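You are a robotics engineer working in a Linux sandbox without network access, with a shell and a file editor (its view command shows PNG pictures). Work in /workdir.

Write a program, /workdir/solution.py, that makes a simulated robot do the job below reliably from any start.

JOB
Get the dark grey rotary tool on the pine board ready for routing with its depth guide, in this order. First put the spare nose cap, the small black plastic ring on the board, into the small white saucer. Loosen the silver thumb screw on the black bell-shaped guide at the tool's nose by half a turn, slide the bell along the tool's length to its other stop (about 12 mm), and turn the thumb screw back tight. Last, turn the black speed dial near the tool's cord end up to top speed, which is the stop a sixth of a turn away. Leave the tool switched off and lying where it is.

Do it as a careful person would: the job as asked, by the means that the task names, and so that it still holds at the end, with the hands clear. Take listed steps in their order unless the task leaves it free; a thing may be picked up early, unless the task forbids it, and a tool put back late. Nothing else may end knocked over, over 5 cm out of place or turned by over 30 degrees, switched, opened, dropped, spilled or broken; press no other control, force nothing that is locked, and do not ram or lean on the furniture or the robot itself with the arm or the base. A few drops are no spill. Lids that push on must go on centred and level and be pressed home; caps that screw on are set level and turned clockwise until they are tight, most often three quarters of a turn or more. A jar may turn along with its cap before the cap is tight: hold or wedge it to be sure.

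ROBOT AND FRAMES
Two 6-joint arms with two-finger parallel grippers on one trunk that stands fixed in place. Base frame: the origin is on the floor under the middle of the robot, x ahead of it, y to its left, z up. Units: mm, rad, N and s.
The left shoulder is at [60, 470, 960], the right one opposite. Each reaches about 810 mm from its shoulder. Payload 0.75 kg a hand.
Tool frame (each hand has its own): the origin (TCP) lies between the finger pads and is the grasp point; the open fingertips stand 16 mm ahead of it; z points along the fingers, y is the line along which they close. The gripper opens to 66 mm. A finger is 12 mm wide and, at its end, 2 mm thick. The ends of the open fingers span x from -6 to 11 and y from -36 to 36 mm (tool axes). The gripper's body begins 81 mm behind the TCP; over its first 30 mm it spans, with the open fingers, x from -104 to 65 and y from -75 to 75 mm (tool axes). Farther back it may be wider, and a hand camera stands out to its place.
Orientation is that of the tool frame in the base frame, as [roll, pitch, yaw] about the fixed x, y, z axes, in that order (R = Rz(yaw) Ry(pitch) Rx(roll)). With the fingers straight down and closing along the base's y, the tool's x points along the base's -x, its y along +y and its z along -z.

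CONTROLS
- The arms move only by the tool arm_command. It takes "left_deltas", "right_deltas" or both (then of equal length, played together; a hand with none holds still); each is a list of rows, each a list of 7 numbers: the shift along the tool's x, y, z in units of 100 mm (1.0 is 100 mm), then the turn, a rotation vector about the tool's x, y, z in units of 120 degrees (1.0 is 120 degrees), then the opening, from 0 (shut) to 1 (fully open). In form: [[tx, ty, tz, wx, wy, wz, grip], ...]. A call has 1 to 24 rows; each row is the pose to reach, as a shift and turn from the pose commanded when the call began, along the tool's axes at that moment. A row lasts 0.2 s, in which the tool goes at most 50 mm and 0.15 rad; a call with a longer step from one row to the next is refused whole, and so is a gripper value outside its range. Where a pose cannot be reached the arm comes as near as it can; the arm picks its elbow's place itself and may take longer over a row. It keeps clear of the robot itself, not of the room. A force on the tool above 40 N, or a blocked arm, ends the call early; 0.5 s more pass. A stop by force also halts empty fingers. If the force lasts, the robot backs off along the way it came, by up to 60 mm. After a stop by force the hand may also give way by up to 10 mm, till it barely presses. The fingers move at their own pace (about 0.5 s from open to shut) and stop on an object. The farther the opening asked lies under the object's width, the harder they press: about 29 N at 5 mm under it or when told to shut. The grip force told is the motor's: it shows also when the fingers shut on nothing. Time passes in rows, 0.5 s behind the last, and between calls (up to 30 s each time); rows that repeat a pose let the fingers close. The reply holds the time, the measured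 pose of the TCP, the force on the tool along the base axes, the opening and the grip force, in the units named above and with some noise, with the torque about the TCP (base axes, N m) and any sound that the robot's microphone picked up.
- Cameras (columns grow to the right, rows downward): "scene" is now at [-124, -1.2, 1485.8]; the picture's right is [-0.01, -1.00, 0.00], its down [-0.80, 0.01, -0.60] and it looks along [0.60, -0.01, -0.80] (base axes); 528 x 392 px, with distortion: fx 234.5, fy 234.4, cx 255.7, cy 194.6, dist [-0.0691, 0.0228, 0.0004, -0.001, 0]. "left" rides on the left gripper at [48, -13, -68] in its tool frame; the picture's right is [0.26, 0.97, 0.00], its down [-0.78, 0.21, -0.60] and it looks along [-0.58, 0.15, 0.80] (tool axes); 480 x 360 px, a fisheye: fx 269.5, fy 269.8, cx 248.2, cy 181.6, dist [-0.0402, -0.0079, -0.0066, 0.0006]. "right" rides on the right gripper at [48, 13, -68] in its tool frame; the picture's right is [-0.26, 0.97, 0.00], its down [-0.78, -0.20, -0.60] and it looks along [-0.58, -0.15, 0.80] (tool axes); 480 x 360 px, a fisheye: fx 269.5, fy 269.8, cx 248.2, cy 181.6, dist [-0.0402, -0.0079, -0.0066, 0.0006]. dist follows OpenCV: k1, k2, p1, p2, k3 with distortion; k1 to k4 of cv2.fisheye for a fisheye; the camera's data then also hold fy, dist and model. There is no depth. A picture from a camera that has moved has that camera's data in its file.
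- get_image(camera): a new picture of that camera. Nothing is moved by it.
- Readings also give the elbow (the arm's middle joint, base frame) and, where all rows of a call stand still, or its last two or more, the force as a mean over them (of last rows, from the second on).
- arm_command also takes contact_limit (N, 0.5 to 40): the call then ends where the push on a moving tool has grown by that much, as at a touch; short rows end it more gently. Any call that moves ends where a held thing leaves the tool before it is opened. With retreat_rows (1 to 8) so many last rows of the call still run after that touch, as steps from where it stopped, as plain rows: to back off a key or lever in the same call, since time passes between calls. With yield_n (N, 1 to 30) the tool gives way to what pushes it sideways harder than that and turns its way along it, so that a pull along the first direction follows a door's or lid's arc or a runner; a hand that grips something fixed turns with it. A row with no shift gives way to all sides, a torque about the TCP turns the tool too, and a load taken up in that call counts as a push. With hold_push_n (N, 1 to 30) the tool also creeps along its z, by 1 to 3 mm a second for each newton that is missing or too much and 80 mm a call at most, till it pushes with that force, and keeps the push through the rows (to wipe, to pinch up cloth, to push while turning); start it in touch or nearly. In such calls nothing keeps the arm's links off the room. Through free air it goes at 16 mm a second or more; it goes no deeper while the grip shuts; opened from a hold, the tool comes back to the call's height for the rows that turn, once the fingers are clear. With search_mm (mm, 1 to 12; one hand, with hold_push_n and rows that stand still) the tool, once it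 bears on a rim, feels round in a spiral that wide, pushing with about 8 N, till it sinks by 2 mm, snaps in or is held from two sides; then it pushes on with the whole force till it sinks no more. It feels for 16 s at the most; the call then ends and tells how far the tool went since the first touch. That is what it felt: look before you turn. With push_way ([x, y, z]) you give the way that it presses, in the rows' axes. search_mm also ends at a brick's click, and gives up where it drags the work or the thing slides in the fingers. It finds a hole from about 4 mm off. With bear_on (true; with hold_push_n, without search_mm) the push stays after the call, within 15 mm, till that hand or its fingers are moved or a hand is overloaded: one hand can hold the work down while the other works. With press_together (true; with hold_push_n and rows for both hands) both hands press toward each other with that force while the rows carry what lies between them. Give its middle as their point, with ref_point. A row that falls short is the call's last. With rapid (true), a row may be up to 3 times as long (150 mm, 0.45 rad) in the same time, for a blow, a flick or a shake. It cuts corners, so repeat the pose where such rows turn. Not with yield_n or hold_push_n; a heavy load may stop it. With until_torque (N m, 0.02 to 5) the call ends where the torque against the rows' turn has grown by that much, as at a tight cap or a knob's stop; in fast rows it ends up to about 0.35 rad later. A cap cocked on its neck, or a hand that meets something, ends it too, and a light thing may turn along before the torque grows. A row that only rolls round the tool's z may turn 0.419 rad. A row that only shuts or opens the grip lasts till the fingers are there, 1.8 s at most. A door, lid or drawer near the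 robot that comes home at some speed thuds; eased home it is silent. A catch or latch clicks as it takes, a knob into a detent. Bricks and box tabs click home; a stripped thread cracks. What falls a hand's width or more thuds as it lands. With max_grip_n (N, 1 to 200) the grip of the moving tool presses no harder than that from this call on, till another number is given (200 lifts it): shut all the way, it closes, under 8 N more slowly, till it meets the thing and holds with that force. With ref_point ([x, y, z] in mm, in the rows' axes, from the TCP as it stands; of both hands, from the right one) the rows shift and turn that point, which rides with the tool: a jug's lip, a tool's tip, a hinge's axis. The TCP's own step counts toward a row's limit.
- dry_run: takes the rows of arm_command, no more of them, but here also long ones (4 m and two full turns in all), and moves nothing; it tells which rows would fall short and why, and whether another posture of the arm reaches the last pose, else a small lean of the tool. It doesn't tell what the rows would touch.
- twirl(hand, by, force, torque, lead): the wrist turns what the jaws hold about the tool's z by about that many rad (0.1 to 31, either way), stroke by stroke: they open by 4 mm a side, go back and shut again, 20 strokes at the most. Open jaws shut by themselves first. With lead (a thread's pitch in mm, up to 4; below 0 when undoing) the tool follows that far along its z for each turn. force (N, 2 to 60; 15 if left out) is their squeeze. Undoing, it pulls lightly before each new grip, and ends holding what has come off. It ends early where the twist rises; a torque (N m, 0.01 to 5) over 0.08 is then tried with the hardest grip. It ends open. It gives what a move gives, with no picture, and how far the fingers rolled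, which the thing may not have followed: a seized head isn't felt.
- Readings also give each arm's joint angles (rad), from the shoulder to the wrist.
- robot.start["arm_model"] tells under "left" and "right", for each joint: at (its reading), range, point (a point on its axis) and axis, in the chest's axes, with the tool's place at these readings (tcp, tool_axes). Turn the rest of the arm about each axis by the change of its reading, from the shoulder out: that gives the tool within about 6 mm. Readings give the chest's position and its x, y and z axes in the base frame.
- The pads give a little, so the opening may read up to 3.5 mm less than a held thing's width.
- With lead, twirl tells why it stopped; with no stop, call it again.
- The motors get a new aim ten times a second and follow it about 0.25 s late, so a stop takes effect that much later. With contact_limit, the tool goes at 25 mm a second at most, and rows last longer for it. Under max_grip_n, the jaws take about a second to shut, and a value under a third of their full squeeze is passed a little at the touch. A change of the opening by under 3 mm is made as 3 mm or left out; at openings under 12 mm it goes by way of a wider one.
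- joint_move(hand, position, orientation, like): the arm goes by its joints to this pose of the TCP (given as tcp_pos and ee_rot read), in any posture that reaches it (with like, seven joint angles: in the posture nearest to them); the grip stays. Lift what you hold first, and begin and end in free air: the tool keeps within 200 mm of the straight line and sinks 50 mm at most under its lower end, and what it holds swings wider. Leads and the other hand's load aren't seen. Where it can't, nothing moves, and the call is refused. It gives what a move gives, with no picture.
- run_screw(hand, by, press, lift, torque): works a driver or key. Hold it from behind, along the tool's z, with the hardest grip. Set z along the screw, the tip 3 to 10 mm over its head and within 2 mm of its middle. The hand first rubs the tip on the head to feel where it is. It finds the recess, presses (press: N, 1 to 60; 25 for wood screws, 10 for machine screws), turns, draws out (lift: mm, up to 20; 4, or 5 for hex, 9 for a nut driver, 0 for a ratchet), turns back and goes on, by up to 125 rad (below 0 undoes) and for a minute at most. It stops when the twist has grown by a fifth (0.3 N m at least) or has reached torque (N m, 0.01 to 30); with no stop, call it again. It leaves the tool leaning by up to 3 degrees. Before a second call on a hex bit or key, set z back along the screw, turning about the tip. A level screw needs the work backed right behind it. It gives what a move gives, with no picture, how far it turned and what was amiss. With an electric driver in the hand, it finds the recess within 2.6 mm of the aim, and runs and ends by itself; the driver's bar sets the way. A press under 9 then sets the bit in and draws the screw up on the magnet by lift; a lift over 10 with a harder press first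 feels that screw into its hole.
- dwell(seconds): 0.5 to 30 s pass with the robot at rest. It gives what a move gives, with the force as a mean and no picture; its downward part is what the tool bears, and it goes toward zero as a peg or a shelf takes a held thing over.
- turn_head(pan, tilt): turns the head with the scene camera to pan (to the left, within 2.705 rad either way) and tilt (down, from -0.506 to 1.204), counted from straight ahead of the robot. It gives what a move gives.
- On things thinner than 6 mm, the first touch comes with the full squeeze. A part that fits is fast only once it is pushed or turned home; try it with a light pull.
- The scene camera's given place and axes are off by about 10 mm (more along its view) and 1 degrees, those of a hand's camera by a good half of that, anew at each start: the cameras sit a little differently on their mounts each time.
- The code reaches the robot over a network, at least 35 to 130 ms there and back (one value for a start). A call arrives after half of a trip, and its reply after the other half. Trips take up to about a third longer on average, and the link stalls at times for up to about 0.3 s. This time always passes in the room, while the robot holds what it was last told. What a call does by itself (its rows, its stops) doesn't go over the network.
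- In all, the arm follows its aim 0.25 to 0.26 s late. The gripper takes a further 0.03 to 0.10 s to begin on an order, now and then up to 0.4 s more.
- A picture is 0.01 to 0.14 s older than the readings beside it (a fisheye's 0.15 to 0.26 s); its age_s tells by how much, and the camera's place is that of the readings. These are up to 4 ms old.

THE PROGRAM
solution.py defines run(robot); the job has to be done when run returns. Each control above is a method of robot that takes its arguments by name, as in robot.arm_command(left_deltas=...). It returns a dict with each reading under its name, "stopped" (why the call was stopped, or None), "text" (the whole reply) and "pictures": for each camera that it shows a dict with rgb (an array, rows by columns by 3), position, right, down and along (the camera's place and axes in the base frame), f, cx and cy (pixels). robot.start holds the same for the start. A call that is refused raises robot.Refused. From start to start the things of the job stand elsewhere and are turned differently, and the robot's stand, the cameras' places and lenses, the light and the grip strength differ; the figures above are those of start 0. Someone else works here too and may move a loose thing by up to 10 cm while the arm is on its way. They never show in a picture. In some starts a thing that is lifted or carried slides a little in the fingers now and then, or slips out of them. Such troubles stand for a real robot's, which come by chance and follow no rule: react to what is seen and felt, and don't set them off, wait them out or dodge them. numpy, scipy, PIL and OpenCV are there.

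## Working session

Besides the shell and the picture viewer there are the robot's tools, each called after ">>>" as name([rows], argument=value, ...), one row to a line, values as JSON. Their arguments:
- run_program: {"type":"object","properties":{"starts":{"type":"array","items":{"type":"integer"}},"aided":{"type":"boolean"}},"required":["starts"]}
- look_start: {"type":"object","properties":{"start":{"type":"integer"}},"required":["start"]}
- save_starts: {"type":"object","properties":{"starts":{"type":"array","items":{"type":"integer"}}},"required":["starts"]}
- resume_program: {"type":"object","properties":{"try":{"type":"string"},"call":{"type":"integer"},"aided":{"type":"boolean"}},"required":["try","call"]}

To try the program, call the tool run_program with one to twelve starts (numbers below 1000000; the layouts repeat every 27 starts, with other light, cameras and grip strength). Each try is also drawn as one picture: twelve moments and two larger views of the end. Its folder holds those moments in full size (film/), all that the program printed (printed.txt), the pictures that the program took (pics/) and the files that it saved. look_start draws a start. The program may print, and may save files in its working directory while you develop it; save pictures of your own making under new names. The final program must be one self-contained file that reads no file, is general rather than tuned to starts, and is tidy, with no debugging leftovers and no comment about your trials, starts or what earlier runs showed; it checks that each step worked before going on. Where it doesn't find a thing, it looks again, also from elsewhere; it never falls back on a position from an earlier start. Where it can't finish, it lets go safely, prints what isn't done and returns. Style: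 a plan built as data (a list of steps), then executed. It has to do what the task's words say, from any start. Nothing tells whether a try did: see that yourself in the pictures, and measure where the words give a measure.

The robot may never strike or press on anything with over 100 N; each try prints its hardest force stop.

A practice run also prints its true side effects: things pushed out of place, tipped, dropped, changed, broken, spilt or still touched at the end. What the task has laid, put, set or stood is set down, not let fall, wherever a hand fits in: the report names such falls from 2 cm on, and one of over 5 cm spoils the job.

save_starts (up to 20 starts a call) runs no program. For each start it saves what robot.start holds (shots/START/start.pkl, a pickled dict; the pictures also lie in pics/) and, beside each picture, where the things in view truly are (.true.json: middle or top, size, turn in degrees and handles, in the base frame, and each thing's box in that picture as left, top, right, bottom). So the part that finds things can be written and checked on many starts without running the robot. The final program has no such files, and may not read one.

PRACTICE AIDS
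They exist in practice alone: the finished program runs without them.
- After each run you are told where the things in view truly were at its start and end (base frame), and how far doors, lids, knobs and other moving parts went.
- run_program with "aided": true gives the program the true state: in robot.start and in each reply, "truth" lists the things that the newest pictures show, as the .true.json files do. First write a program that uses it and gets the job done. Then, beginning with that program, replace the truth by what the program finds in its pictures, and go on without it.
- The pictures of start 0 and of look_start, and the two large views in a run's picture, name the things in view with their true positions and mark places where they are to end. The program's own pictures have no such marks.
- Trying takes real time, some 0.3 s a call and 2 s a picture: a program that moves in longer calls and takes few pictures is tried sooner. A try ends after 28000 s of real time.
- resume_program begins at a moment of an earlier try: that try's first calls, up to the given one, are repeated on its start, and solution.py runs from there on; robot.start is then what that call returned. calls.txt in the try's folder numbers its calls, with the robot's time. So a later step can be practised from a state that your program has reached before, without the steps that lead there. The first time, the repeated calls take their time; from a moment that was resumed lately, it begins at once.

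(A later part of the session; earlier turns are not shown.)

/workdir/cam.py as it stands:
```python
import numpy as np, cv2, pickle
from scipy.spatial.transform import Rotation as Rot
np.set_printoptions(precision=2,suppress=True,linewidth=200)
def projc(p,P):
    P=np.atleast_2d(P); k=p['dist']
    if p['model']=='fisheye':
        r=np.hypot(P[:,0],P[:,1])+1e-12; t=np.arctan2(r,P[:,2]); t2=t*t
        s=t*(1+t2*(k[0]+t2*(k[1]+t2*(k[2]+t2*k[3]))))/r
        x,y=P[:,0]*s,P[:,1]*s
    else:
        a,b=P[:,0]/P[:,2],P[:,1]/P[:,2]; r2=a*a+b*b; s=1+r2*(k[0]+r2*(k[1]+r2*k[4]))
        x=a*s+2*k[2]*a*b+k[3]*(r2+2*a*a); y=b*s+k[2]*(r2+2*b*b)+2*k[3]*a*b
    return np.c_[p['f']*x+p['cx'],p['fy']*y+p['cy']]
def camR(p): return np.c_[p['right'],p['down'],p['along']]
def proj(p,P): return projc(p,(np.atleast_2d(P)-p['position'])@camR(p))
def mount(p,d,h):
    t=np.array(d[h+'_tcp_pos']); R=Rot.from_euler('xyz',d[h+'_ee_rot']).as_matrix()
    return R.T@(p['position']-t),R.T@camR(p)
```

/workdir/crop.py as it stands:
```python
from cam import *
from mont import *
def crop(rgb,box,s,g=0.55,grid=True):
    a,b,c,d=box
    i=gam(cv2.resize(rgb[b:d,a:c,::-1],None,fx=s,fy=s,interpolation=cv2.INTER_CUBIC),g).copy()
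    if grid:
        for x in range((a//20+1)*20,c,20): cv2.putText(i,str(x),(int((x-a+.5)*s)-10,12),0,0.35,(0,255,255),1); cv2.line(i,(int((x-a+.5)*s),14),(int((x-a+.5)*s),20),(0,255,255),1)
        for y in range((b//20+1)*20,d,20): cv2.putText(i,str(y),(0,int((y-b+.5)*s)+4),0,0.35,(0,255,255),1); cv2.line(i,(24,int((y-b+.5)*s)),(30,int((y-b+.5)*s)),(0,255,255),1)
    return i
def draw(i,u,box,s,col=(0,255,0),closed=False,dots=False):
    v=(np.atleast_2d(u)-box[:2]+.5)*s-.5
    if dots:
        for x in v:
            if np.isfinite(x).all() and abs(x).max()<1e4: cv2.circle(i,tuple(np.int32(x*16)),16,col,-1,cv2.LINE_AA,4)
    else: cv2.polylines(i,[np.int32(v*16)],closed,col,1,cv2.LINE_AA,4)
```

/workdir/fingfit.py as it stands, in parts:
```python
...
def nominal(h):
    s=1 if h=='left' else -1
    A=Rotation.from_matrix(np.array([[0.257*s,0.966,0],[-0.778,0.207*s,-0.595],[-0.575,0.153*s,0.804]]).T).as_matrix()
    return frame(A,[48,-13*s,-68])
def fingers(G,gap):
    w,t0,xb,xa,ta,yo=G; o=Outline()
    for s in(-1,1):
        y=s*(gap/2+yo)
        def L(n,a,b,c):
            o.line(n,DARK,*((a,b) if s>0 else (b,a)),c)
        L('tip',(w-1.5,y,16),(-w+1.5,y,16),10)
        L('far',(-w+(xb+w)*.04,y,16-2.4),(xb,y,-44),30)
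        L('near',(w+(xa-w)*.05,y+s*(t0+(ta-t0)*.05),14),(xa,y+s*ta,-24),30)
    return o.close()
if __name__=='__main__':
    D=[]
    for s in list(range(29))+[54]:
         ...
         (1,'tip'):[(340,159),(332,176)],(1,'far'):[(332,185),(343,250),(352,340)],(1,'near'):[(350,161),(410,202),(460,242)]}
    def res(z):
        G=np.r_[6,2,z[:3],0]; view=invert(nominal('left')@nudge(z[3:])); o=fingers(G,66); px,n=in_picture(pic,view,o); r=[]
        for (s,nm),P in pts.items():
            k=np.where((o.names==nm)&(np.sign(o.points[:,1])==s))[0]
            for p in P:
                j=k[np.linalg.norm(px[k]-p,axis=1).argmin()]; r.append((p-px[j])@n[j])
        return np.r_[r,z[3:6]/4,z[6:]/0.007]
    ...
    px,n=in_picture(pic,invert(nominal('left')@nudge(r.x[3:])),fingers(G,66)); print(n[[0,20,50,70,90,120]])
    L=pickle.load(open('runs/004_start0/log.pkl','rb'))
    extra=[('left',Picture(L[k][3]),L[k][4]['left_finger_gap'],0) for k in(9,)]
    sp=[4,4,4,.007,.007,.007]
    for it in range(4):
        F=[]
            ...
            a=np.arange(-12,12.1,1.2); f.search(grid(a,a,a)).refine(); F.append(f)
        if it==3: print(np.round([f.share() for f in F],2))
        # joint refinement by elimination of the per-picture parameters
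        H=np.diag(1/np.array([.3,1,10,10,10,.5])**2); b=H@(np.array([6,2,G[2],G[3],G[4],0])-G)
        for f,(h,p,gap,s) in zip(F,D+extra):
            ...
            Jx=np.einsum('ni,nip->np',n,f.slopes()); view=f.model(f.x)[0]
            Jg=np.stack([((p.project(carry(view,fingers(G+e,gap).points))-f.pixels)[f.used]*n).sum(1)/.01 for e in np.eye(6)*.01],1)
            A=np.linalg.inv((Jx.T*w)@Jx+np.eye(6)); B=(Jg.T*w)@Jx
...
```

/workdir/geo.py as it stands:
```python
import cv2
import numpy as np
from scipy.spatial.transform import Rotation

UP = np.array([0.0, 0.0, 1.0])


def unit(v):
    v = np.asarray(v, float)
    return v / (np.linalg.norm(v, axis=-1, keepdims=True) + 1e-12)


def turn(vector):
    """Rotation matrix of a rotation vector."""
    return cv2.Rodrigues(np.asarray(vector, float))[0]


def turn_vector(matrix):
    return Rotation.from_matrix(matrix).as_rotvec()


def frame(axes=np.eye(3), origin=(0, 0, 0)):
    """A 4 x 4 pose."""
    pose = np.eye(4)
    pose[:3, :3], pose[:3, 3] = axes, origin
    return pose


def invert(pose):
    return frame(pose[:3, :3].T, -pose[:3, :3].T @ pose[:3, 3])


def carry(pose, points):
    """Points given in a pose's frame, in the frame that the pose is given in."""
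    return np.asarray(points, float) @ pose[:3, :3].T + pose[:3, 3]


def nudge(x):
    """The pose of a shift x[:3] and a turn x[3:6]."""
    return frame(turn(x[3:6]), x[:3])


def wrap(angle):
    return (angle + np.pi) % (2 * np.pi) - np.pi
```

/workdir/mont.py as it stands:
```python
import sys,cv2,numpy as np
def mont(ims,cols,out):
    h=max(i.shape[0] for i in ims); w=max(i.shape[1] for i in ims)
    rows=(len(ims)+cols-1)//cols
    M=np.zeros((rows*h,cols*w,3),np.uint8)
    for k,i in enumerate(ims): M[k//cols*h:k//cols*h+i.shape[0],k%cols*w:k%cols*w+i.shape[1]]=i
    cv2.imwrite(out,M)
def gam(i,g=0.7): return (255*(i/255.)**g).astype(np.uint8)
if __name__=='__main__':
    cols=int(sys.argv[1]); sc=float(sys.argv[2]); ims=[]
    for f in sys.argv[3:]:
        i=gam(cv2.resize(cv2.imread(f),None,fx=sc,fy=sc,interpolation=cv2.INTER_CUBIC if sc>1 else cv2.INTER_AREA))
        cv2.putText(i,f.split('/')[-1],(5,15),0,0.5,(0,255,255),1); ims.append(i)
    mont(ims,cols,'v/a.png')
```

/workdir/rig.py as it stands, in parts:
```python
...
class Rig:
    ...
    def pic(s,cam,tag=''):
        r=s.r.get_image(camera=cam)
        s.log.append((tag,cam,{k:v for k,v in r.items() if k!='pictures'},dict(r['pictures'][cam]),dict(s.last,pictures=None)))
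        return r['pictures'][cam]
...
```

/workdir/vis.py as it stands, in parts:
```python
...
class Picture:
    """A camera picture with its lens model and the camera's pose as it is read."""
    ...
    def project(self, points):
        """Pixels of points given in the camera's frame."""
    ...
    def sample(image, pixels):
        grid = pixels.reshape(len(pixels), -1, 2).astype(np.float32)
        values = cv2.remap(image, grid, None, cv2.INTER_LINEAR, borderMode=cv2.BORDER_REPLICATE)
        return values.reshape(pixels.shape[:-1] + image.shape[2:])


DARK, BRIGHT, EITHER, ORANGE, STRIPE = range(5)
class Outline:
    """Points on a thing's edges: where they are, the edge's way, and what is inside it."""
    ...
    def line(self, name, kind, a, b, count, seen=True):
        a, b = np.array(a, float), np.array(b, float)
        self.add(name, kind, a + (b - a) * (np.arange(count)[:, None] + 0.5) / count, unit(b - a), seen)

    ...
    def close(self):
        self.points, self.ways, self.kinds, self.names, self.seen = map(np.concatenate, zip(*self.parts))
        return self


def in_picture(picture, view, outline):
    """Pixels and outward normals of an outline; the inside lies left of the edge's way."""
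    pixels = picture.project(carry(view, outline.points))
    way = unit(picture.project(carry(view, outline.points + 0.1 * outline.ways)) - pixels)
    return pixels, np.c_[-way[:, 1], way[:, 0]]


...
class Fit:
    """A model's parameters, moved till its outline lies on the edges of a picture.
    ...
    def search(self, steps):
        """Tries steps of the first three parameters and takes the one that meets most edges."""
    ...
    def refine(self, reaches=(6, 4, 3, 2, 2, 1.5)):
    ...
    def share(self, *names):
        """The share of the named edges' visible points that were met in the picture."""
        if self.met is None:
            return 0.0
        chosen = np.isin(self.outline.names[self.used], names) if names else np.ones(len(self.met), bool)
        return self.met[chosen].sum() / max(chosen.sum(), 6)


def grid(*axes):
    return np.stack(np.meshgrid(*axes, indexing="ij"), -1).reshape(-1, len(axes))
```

View /workdir/v/a.png

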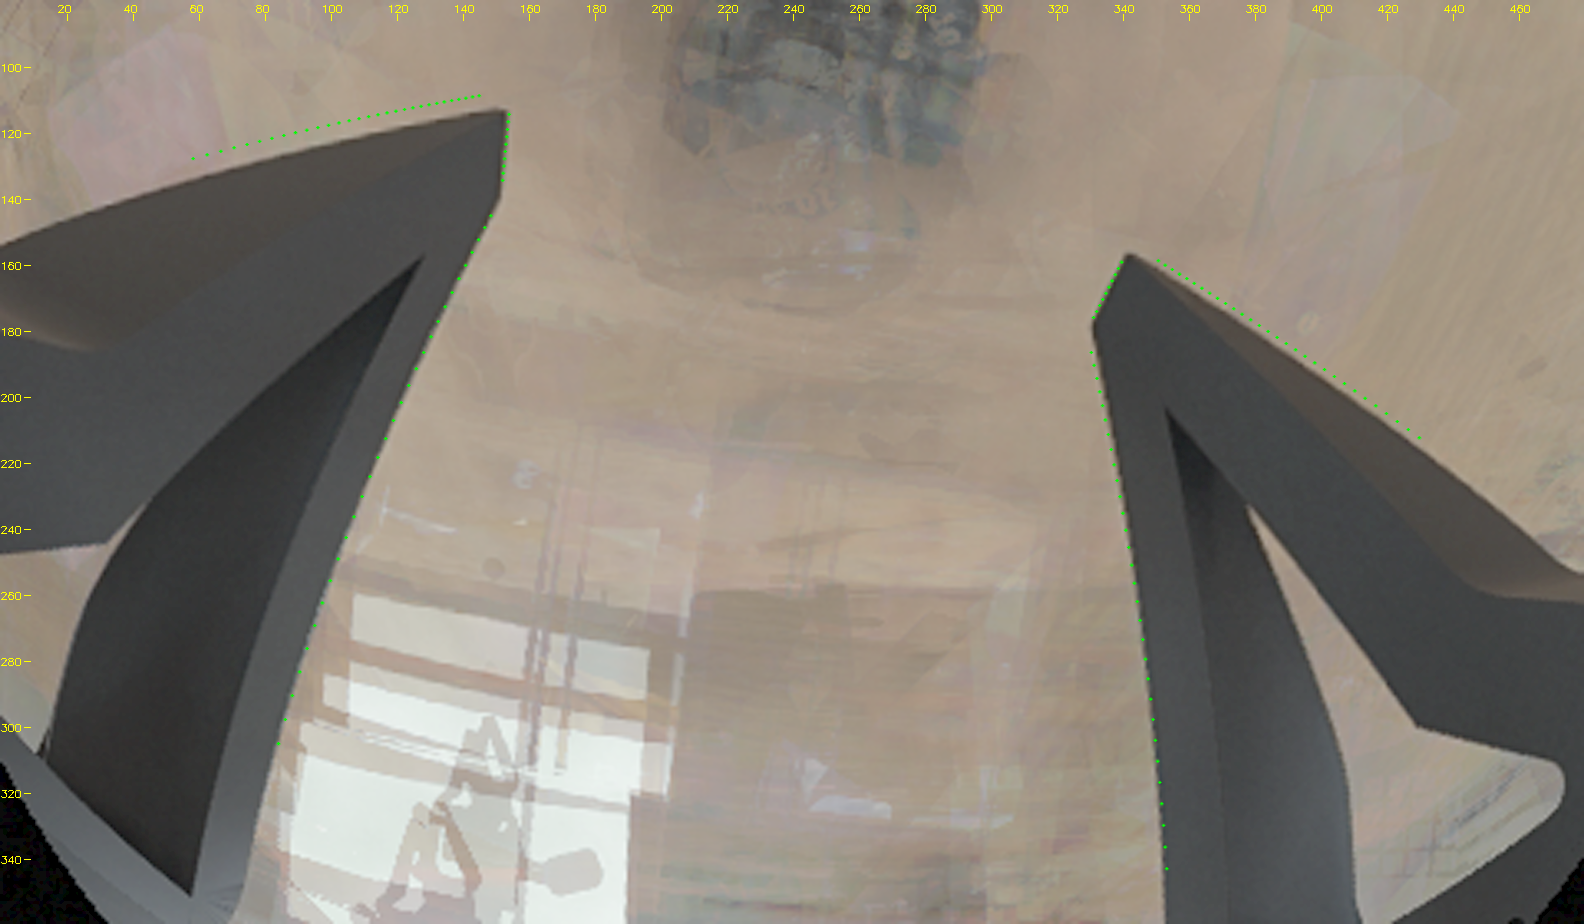

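```bash
cd /workdir; python3 - <<'E'
s=open('fingfit.py').read()
s=s.replace(s[s.index('def fingers'):s.index("if __name__")],'''def fingers(G,gap):
    wp,wm,zt,t0,xb,yb,xa,ta,yo=G; o=Outline()
    for s in(-1,1):
        y=s*(gap/2+yo)
        def L(n,a,b,c,f0,f1):
            a,b=np.array(a,float),np.array(b,float); a,b=a+(b-a)*f0,a+(b-a)*f1
            o.line(n,DARK,*((a,b) if s>0 else (b,a)),c)
        L('tip',(wp,y,zt),(wm,y,zt),10,.15,.85)
        L('far',(wm,y,zt),(xb,y+s*yb,-44),30,.04,1)
        L('near',(wp,y+s*t0,zt),(xa,y+s*ta,-34),30,.05,1)
    return o.close()
''')
a=s.index('    def res(z)'); b=s.index("    L=pickle.load(open('runs/004")
s=s[:a]+'''    G0=np.array([5,-6,16,2,-15,0,18,12,0.]); SG=np.array([3,3,1,1,10,1,10,10,.3])
    pts[(-1,'tip')]=[(152.7,118),(151.5,135)]
    cor={(-1,0):(153,112.5),(-1,1):(151,140),(1,0):(341.5,156.3),(1,1):(330.5,178.5)}
    def res(z):
        G=z[:9]; view=invert(nominal('left')@nudge(z[9:])); o=fingers(G,66); px,n=in_picture(pic,view,o); r=[]
        for (s,nm),P in pts.items():
            k=np.where((o.names==nm)&(np.sign(o.points[:,1])==s))[0]
            for p in P:
                dd=np.linalg.norm(px[k]-p,axis=1); j=k[dd.argmin()]
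                r.append((p-px[j])@n[j]*(dd.min()<12))
        for (s,j),p in cor.items(): r+=list(pic.project(carry(view,[G[j],s*(33+G[8]),G[2]]))-p)
        return np.r_[r,z[9:12]/4,z[12:]/0.007,(G-G0)/SG]
    r=least_squares(res,np.r_[G0,np.zeros(6)],x_scale=np.r_[np.ones(12),.01,.01,.01]); print(r.x,r.fun)
    G=r.x[:9]
'''+s[b:]
s=s.replace("H=np.diag(1/np.array([.3,1,10,10,10,.5])**2); b=H@(np.array([6,2,G[2],G[3],G[4],0])-G)","H=np.diag(1/SG**2); b=H@(G0-G)").replace("for e in np.eye(6)*.01","for e in np.eye(9)*.01")
open('fingfit.py','w').write(s)
E
python3 fingfit.py 2>&1 | head -22
```

```text
/workdir/fingfit.py:66: RuntimeWarning: All-NaN slice encountered
  print(np.nanmedian(R[0:60:2],0).round(1)); print(np.nanmedian(R[1:60:2],0).round(1)); print(R[-1].round(1))
[ 47.42 -12.33 -68.4 ] [[0.2569, 0.9664, -0.0001], [-0.7757, 0.2061, -0.5965], [-0.5764, 0.1533, 0.8027]]
[  5.98  -4.1   15.66   1.56 -16.84   1.13  17.97  15.86   0.11   1.51   1.4    7.17   0.    -0.01  -0.  ] [ 0.19  0.49  0.39 -1.4  -0.23  0.    0.62 -0.09 -0.06  0.2  -0.27 -0.59  0.02  0.52 -0.06 -0.26  0.23  0.06 -0.07 -0.29 -1.11 -0.19  0.48 -0.36  0.53  0.38  0.35  1.79  0.23 -1.25 -0.06  0.33  0.63
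 -0.34 -0.44 -0.18  1.13 -0.    0.39  0.36]
G [  8.27  -1.7   15.84   2.28 -19.53   3.85  18.88  21.91  -0.01] mean [ 1.23  3.78  0.37  0.11 -0.24 -0.34] [-0.53  3.26  0.6   0.11  0.35  0.54] std [3.48 4.06 5.89 0.16 0.34 0.53] max [ 8.89 10.59 13.54  0.45  0.7   1.24] [-0.43  4.33  4.82 -0.   -0.01 -0.  ] [-1.    7.48 11.77 -0.    0.01  0.01]
G [  8.84  -1.15  15.73   2.37 -20.98   4.97  19.04  23.68  -0.29] mean [ 0.64  1.65  0.6   0.08 -0.09 -0.15] [-0.1   1.63 -0.21  0.12  0.2   0.28] std [3.28 3.36 5.9  0.17 0.22 0.39] max [ 9.81  7.91 13.08  0.45  0.56  0.97] [-0.64  2.04  3.97 -0.    0.    0.  ] [-0.78  5.38  3.7   0.   -0.   -0.01]
G [  8.97  -1.11  15.65   2.25 -21.27   5.16  19.22  23.52  -0.27] mean [ 0.52  1.18  0.77 -0.    0.02  0.04] [ 0.09  0.99 -0.1   0.05  0.1   0.11] std [3.32 3.45 5.99 0.15 0.16 0.33] max [10.78  7.26 13.41  0.39  0.39  0.8 ] [-0.74  1.42  4.36 -0.    0.    0.01] [-1.23  5.26  2.51  0.    0.    0.  ]
[0.6  0.54 0.58 0.58 0.59 0.54 0.61 0.58 0.57 0.6  0.56 0.33 0.49 0.54 0.43 0.58 0.56 0.49 0.44 0.57 0.59 0.56 0.58 0.54 0.54 0.63 0.57 0.57 0.56 0.59 0.51 0.58 0.61 0.61 0.56 0.51 0.56 0.53 0.61
 0.41 0.57 0.55 0.64 0.55 0.57 0.57 0.57 0.58 0.55 0.61 0.63 0.57 0.51 0.53 0.58 0.61 0.46 0.62 0.64 0.55 0.58]
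G [  8.83  -1.28  15.71   2.26 -21.49   5.18  19.28  23.05  -0.29] mean [ 0.5   1.16  0.62 -0.02  0.04  0.07] [ 0.11  0.97 -0.25  0.03  0.09  0.07] std [3.33 3.45 6.01 0.15 0.15 0.32] max [10.82  7.14 13.29  0.4   0.35  0.84] [-0.77  1.42  4.21 -0.    0.    0.01] [-1.3   5.13  2.2   0.    0.    0.01]
[ 0.1  0.1 -0.  -0.1 -0.  -0.  -0.  -0.  -0.1 -0.1 -0.   0.  -0.   0.   0.  -0.   0.  -0.   0.1  0.   0.   0.  -0.   0.  -0.   0.1  0.  -0.  -0.   0.  -0.   0.   0.   0.1  0.   0.1  0.   0.1 -0.
  0.1  nan -0.  -0.2 -0.2 -0.   0.2 -0.1  0.2 -0.2 -0.5 -0.4 -0.2 -0.2 -0.  -0.   0.1  0.1 -0.1  0.1  0.   0.2  0.1  0.2  0.2 -0.  -0.4 -0.3 -0.   0.1  0.1 -0.   0.1 -0.  -0.1  0.   0.1 -0.   0.
  0.1 -0.   0.   0.   0.  -0.   0.   0.1  0.   0.   0.   0.  -0.  -0.   0.   0.   0.   0.   0.  -0.  -0.1 -0.   0.1 -0.1 -0.1 -0.   0.  -0.   0.1 -0.1  0.   0.1  nan  nan  nan  nan -0.4  nan  nan
  nan  nan  0.2  nan  nan  nan  nan  nan -0.2  nan  nan  0.1  nan  nan  0.1  nan  nan -0.7 -0.3  nan  0.   0.   nan]
[-0.  -0.   0.1  0.1  0.   0.  -0.   0.1  0.1  0.   0.1  0.2  0.1  0.1  0.   0.1 -0.   0.1  0.  -0.   0.   0.   0.  -0.1  0.   0.  -0.1 -0.  -0.1 -0.1 -0.   0.  -0.1 -0.1 -0.1 -0.  -0.  -0.1  0.1
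 -0.   nan  nan  nan  nan  0.3  nan  nan  nan -0.3 -0.3  nan -0.3  nan  nan  nan  nan  nan  nan  nan  nan  nan  nan  nan  nan  nan  nan  nan  nan  nan  nan -0.2 -0.1 -0.1 -0.  -0.  -0.1 -0.   0.
  0.   0.   0.1  0.2  0.1  0.2  0.1  0.1  0.1  0.1  0.1  0.1  0.1  0.1  0.   0.  -0.1  0.  -0.   0.  -0.   0.  -0.  -0.   0.  -0.1 -0.1 -0.  -0.1 -0.1 -0.1 -0.1  nan  nan -0.1 -0.2 -0.3 -0.3 -0.6
 -0.3  0.4 -0.2 -0.  -0.3  nan  nan -0.6  nan  nan -0.5  nan -0.4  0.2 -0.  -0.   0.1  0.   0.1 -0.1 -0.1  0.   nan]
[ nan  nan  nan  nan  nan -0.3 -0.5  nan  nan  nan  0.  -0.1 -0.1 -0.1 -0.   0.   0.1 -0.2 -0.  -0.1 -0.1 -0.1 -0.1  0.   0.1  nan  nan -0.1 -0.1  0.1  0.2 -0.   0.1  0.2  0.2  0.3  0.3  0.  -0.3
  nan  nan  nan  0.1  nan  nan -0.5  nan  nan  nan -0.3  nan  nan  nan  nan  nan  nan  nan  nan  nan  nan  nan  nan  nan  nan  nan  nan  nan  nan  nan  nan  nan  nan  nan  nan  nan  nan  nan  nan
  nan  nan  0.3  0.6  0.6  0.5  0.3  0.3  0.4  0.3  0.4  0.3 -0.   0.3 -0.   0.2  0.2 -0.1 -0.1 -0.3 -0.2  0.  -0.  -0.2 -0.4 -0.4 -0.4 -0.4 -0.1 -0.4 -0.4 -0.6  nan  nan  nan  nan  nan  nan  nan
```

```bash
cd /workdir; sed -i "s/L('near',(wp,y+s\*t0,zt),(xa,y+s\*ta,-34),30,.05,1)/L('near',(xa,y+s*ta,-34),(wp,y+s*t0,zt),30,0,.95)/; s/for it in range(4)/for it in range(6)/; s/if it==3/if it==5/" fingfit.py; python3 fingfit.py 2>&1 | grep -v Warn| head -20 | tail -n +3
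```

```text
 -0.34 -0.44 -0.18  1.13 -0.    0.39  0.36]
G [  9.08  -0.97  15.76   1.21 -19.31   4.17  19.83  19.91  -0.3 ] mean [ 1.48  3.09  1.81  0.19 -0.56 -0.03] [-0.34  3.79  0.37  0.17  0.42  0.17] std [3.22 2.97 5.97 0.26 0.54 0.34] max [ 7.43  9.91 14.58  0.8   1.29  0.9 ] [ 0.34  3.99  4.87 -0.   -0.01  0.  ] [-1.06 11.46  8.76 -0.    0.01  0.01]
G [  9.13  -0.91  15.62   1.29 -21.12   5.2   19.41  21.37  -0.2 ] mean [ 1.29  0.17  1.31  0.05 -0.2   0.04] [-0.92  0.94  0.    0.1   0.38  0.08] std [3.08 3.29 5.96 0.26 0.37 0.37] max [ 7.04  9.37 13.92  0.74  0.77  1.02] [-0.5   1.11  4.34 -0.01  0.    0.  ] [-0.14  0.46  9.32  0.   -0.    0.  ]
G [  9.07  -0.92  15.59   1.41 -21.43   5.36  19.28  21.7   -0.22] mean [ 0.85  0.11  0.7  -0.03  0.03  0.11] [-0.43  0.85 -0.35  0.02  0.16  0.02] std [3.03 3.2  6.31 0.25 0.23 0.4 ] max [ 7.46  8.51 13.57  0.81  0.75  1.1 ] [-0.99  1.12  3.93 -0.01  0.01  0.01] [-0.87  0.89  6.77 -0.    0.    0.  ]
G [  8.97  -1.    15.68   1.47 -21.62   5.41  19.17  21.83  -0.23] mean [ 0.65  0.32  0.71 -0.04  0.08  0.11] [-0.37  0.85 -0.3   0.01  0.13 -0.  ] std [3.06 3.34 6.29 0.25 0.21 0.4 ] max [ 7.57  8.55 13.62  0.81  0.74  1.11] [-1.07  1.14  3.97 -0.01  0.01  0.01] [-0.98  0.94  6.57 -0.    0.    0.01]
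G [  8.95  -1.02  15.73   1.49 -21.65   5.41  19.17  21.83  -0.24] mean [ 0.53  0.39  0.69 -0.04  0.09  0.09] [-0.33  0.86 -0.14  0.01  0.13 -0.01] std [3.07 3.34 6.23 0.25 0.2  0.38] max [ 7.59  8.28 13.76  0.79  0.75  1.  ] [-1.1   1.16  4.1  -0.01  0.01  0.01] [-1.04  0.95  6.68 -0.    0.01  0.01]
[0.94 0.93 0.96 0.96 0.93 0.88 0.99 0.98 0.72 0.96 0.96 0.47 0.98 0.95 0.47 0.96 0.95 0.74 0.93 0.96 0.99 0.99 0.97 0.95 0.91 0.96 0.95 0.93 0.97 0.99 0.99 0.93 0.96 0.99 0.96 0.84 0.96 0.88 0.98
 0.67 0.99 0.86 0.84 0.82 0.97 0.97 0.99 0.98 0.94 0.93 0.89 0.99 0.96 0.88 0.96 0.97 0.95 0.93 0.94 0.92 0.7 ]
G [  8.95  -1.02  15.73   1.49 -21.65   5.42  19.17  21.84  -0.24] mean [ 0.53  0.36  0.75 -0.04  0.09  0.09] [-0.34  0.87 -0.14  0.02  0.13 -0.01] std [3.06 3.37 6.2  0.25 0.2  0.38] max [ 7.58  9.   13.82  0.79  0.75  1.  ] [-1.1   1.14  4.15 -0.01  0.01  0.01] [-1.05  0.93  6.75 -0.    0.01  0.01]
[ 0.1  0.1 -0.  -0.  -0.1 -0.1 -0.   0.  -0.  -0.1  0.   0.   0.   0.1  0.   0.1 -0.   0.  -0.   0.1  0.  -0.  -0.   0.  -0.   0.  -0.   0.  -0.1  0.  -0.   0.   0.  -0.  -0.  -0.1  0.1  0.   0.
  0.  -0.   0.   0.   0.1  0.   0.   0.   0.  -0.   0.   0.   0.   0.   0.   0.   0.   0.   0.  -0.   0.  -0.  -0.   0.  -0.   0.   0.  -0.   0.  -0.  -0.1  0.   0.1  0.1 -0.   0.   0.1  0.  -0.
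  0.  -0.  -0.   0.   0.  -0.   0.   0.1  0.   0.1  0.1  0.  -0.  -0.   0.   0.   0.  -0.   0.   0.  -0.1  0.  -0.  -0.1 -0.1 -0.  -0.  -0.   0.1 -0.1  0.1  0.  -0.1  0.   0.1  0.1  0.1  0.1  0.1
  0.   0.   0.   0.   0.   0.  -0.  -0.  -0.   0.  -0.  -0.  -0.   0.  -0.  -0.1 -0.1 -0.1 -0.1 -0.1 -0.1 -0.   0. ]
[ 0.   0.1  0.1  0.1  0.  -0.  -0.   0.   0.  -0.   0.   0.2  0.1  0.1  0.   0.1 -0.   0.1  0.   0.   0.   0.1 -0.  -0.   0.1 -0.  -0.  -0.1 -0.1 -0.1 -0.1 -0.  -0.1  0.  -0.   0.  -0.1 -0.1  0.1
 -0.1 -0.1 -0.1 -0.1  0.1  0.   0.   0.   0.   0.1  0.   0.   0.1  0.1  0.1  0.1  0.   0.1  0.  -0.   0.  -0.  -0.  -0.   0.   0.   0.1  0.  -0.  -0.2 -0.2 -0.1 -0.1  0.   0.  -0.1 -0.1 -0.   0.1
  0.1 -0.   0.1  0.1  0.1  0.1  0.1  0.   0.1  0.1  0.   0.  -0.   0.   0.   0.   0.  -0.1  0.1 -0.  -0.1 -0.  -0.1 -0.  -0.  -0.1 -0.  -0.  -0.1 -0.1 -0.1  0.  -0.1  0.1 -0.  -0.1  0.1  0.   0.
  0.  -0.   0.   0.   0.  -0.  -0.   0.  -0.  -0.   0.   0.   0.   0.  -0.1 -0.  -0.   0.  -0.  -0.1  0.  -0.   0. ]
[ nan  nan  nan  nan  nan  nan  nan  nan  nan  nan -0.   0.  -0.   0.2 -0.1 -0.1 -0.   0.   0.1  0.  -0.1  0.1  0.  -0.   0.   0.   0.1  0.3  nan  nan -0.2 -0.1  0.   0.  -0.2 -0.1  0.1 -0.   0.1
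```

```bash
cd /workdir; cat > hand.py <<'E'
from vis import *

FINGER_TIP = 15.7


def nominal_mount(side):
    """The hand camera's pose in the tool frame, as it is built."""
    s = 1 if side == "left" else -1
    axes = np.array([[0.2569 * s, 0.9664, 0], [-0.7757, 0.2061 * s, -0.5965], [-0.5764, 0.1533 * s, 0.8027]])
    return frame(Rotation.from_matrix(axes.T).as_matrix(), [48, -13 * s, -68])


def finger_corners(gap, s):
    """The outline of one finger as the hand camera sees it, round its end."""
    return np.array([[19.2, 21.6, -34], [9, 1.25, FINGER_TIP], [9, -0.25, FINGER_TIP],
                     [-1, -0.25, FINGER_TIP], [-21.6, 5.15, -44]]) * [1, s, 1] + [0, s * gap / 2, 0]


def finger_outline(gap):
    outline = Outline()
    for s in (-1, 1):
        corners = finger_corners(gap, s)
        for name, first, count in (("side", 0, 25), ("tip", 2, 12), ("side", 3, 25)):
            a, b = corners[[first, first + 1]][::s]
            margin = 1.5 * unit(b - a)
            outline.line(name, DARK, a + margin, b - margin, count)
    return outline.close()


def fit_mount(picture, side, gap):
    outline = finger_outline(gap)
    fit = Fit(picture, lambda x: (invert(nominal_mount(side) @ nudge(x)), outline),
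              np.zeros(6), [3.5, 3.5, 6, 0.007, 0.007, 0.007])
    across = np.arange(-12, 12.1, 1.0)
    fit.search(grid(across, across, np.arange(-18, 18.1, 2.0))).refine()
    return nominal_mount(side) @ nudge(fit.x), fit
E
cat > t.py <<'E'
from hand import *
from crop import *
from scipy.optimize import least_squares
L=pickle.load(open('runs/006_start1/log.pkl','rb'))
m=np.percentile([l[3]['rgb'] for l in L],75,axis=0); M,f=fit_mount(Picture(L[0][3],m),'left',65.9); print(M,f.share())
def handpose(l,h): return frame(Rotation.from_euler('xyz',l[h+'_ee_rot']).as_matrix(),l[h+'_tcp_pos'])
T=frame(np.array([unit([0,-1,.03]),[1,0,0],unit([0,.03,1])]).T,[460,76.1,808.4])
ims=[]
for k in(0,1,22):
    p=Picture(L[k][3]); V=invert(handpose(L[k][4],'left')@M)@T
    if k==22: V=invert(handpose(L[k][4],'left')@M)@frame(origin=[8,21,0])@T
    b=(40,0,420,160); i=crop(L[k][3]['rgb'],b,4)
    draw(i,p.project(carry(V,[[0,0,32],[-29.4,0,20],[-112,0,31],[-146,0,35]])),b,4,dots=True); ims.append(i)
mont(ims[:2],1,'v/a.png')
E
python3 t.py
```

```text
[[  0.25  -0.78  -0.57  45.64]
 [  0.97   0.2    0.15 -11.04]
 [ -0.    -0.59   0.81 -62.74]
 [  0.     0.     0.     1.  ]] 1.0
```

View /workdir/v/a.png

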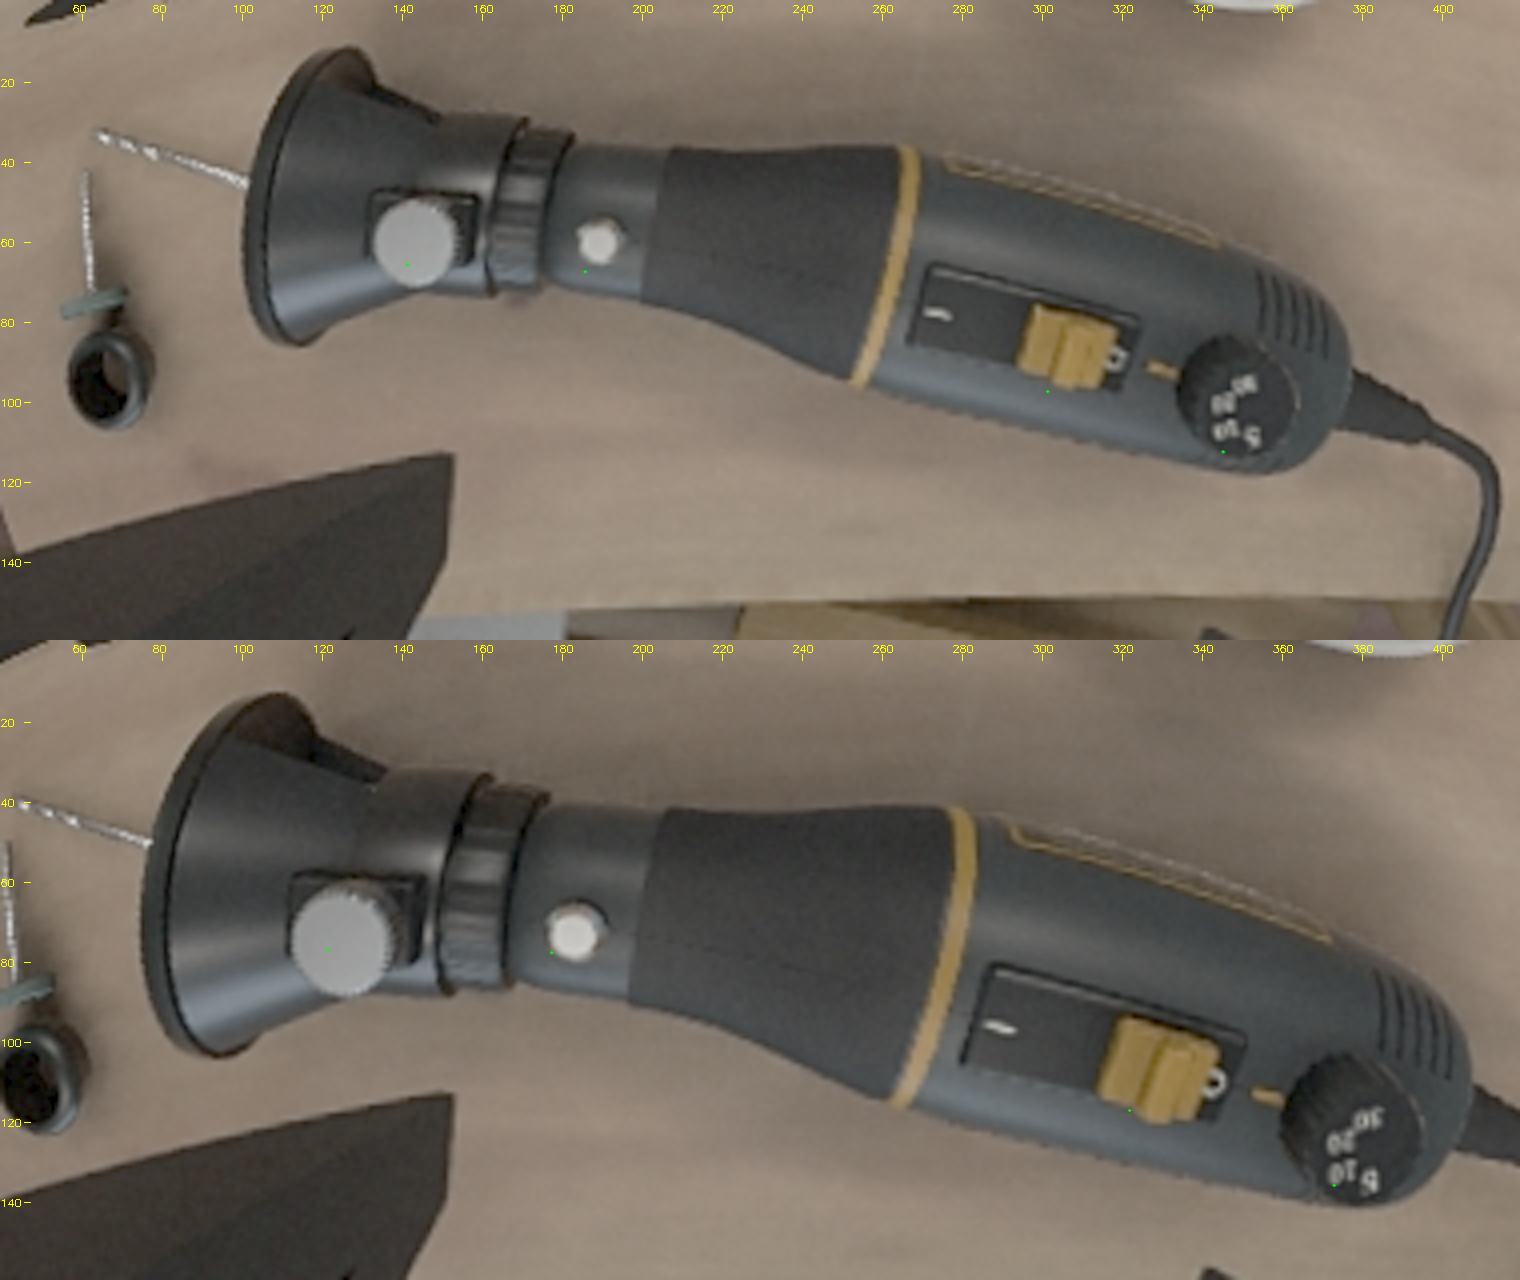

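```bash
cd /workdir; cat > t.py <<'E'
from hand import *
from crop import *
from scipy.optimize import least_squares
L=pickle.load(open('runs/006_start1/log.pkl','rb'))
m=np.percentile([l[3]['rgb'] for l in L],75,axis=0); M,f=fit_mount(Picture(L[0][3],m),'left',65.9)
def handpose(l,h): return frame(Rotation.from_euler('xyz',l[h+'_ee_rot']).as_matrix(),l[h+'_tcp_pos'])
T=frame(np.array([unit([0,-1,.03]),[1,0,0],unit([0,.03,1])]).T,[460,76.1,808.4])
p=Picture(L[1][3]); V=invert(handpose(L[1][4],'left')@M)@T
P=[[0,0,32],[-29.4,0,20],[-146,0,36]]; U=[(125,75),(183.5,72.5),(378.5,124.5)]
r=least_squares(lambda x:np.r_[(p.project(carry(V@nudge(x),P))-U).ravel(),x/[5,5,5,.03,.03,.03]],np.zeros(6),x_scale=[1,1,1,.01,.01,.01]); print(r.x,r.fun); V=V@nudge(r.x)
C=invert(V)[:3,3]; print(C); side=unit(np.cross(C*[0,1,1],[1,0,0]))
s=6; u,v=np.meshgrid(np.arange(40,-225,-1/s),np.arange(-45,45,1/s))
im=Picture.sample(p.rgb,p.project(carry(V,u[...,None]*[1,0,0]+v[...,None]*side))); im=gam(im[:,:,::-1].astype(np.uint8),.55).copy()
for a in range(30,-225,-10): x=int((40-a)*s); cv2.line(im,(x,0),(x,540),(0,255,255) if a%50==0 else (90,120,120),1); cv2.putText(im,str(a),(x+2,12),0,.4,(0,255,255),1)
for a in range(-40,41,10): y=int((a+45)*s); cv2.line(im,(0,y),(1600,y),(90,120,120),1); cv2.putText(im,str(a),(0,y),0,.4,(0,255,255),1)
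cv2.imwrite('v/a.png',im)
E
python3 t.py
```

```text
[-1.58 -2.18  0.41 -0.01 -0.03  0.03] [ 0.95 -0.62 -1.2   0.58  0.26  0.13 -0.32 -0.44  0.08 -0.36 -1.12  1.16]
[-49.83 -43.06 165.73]
```

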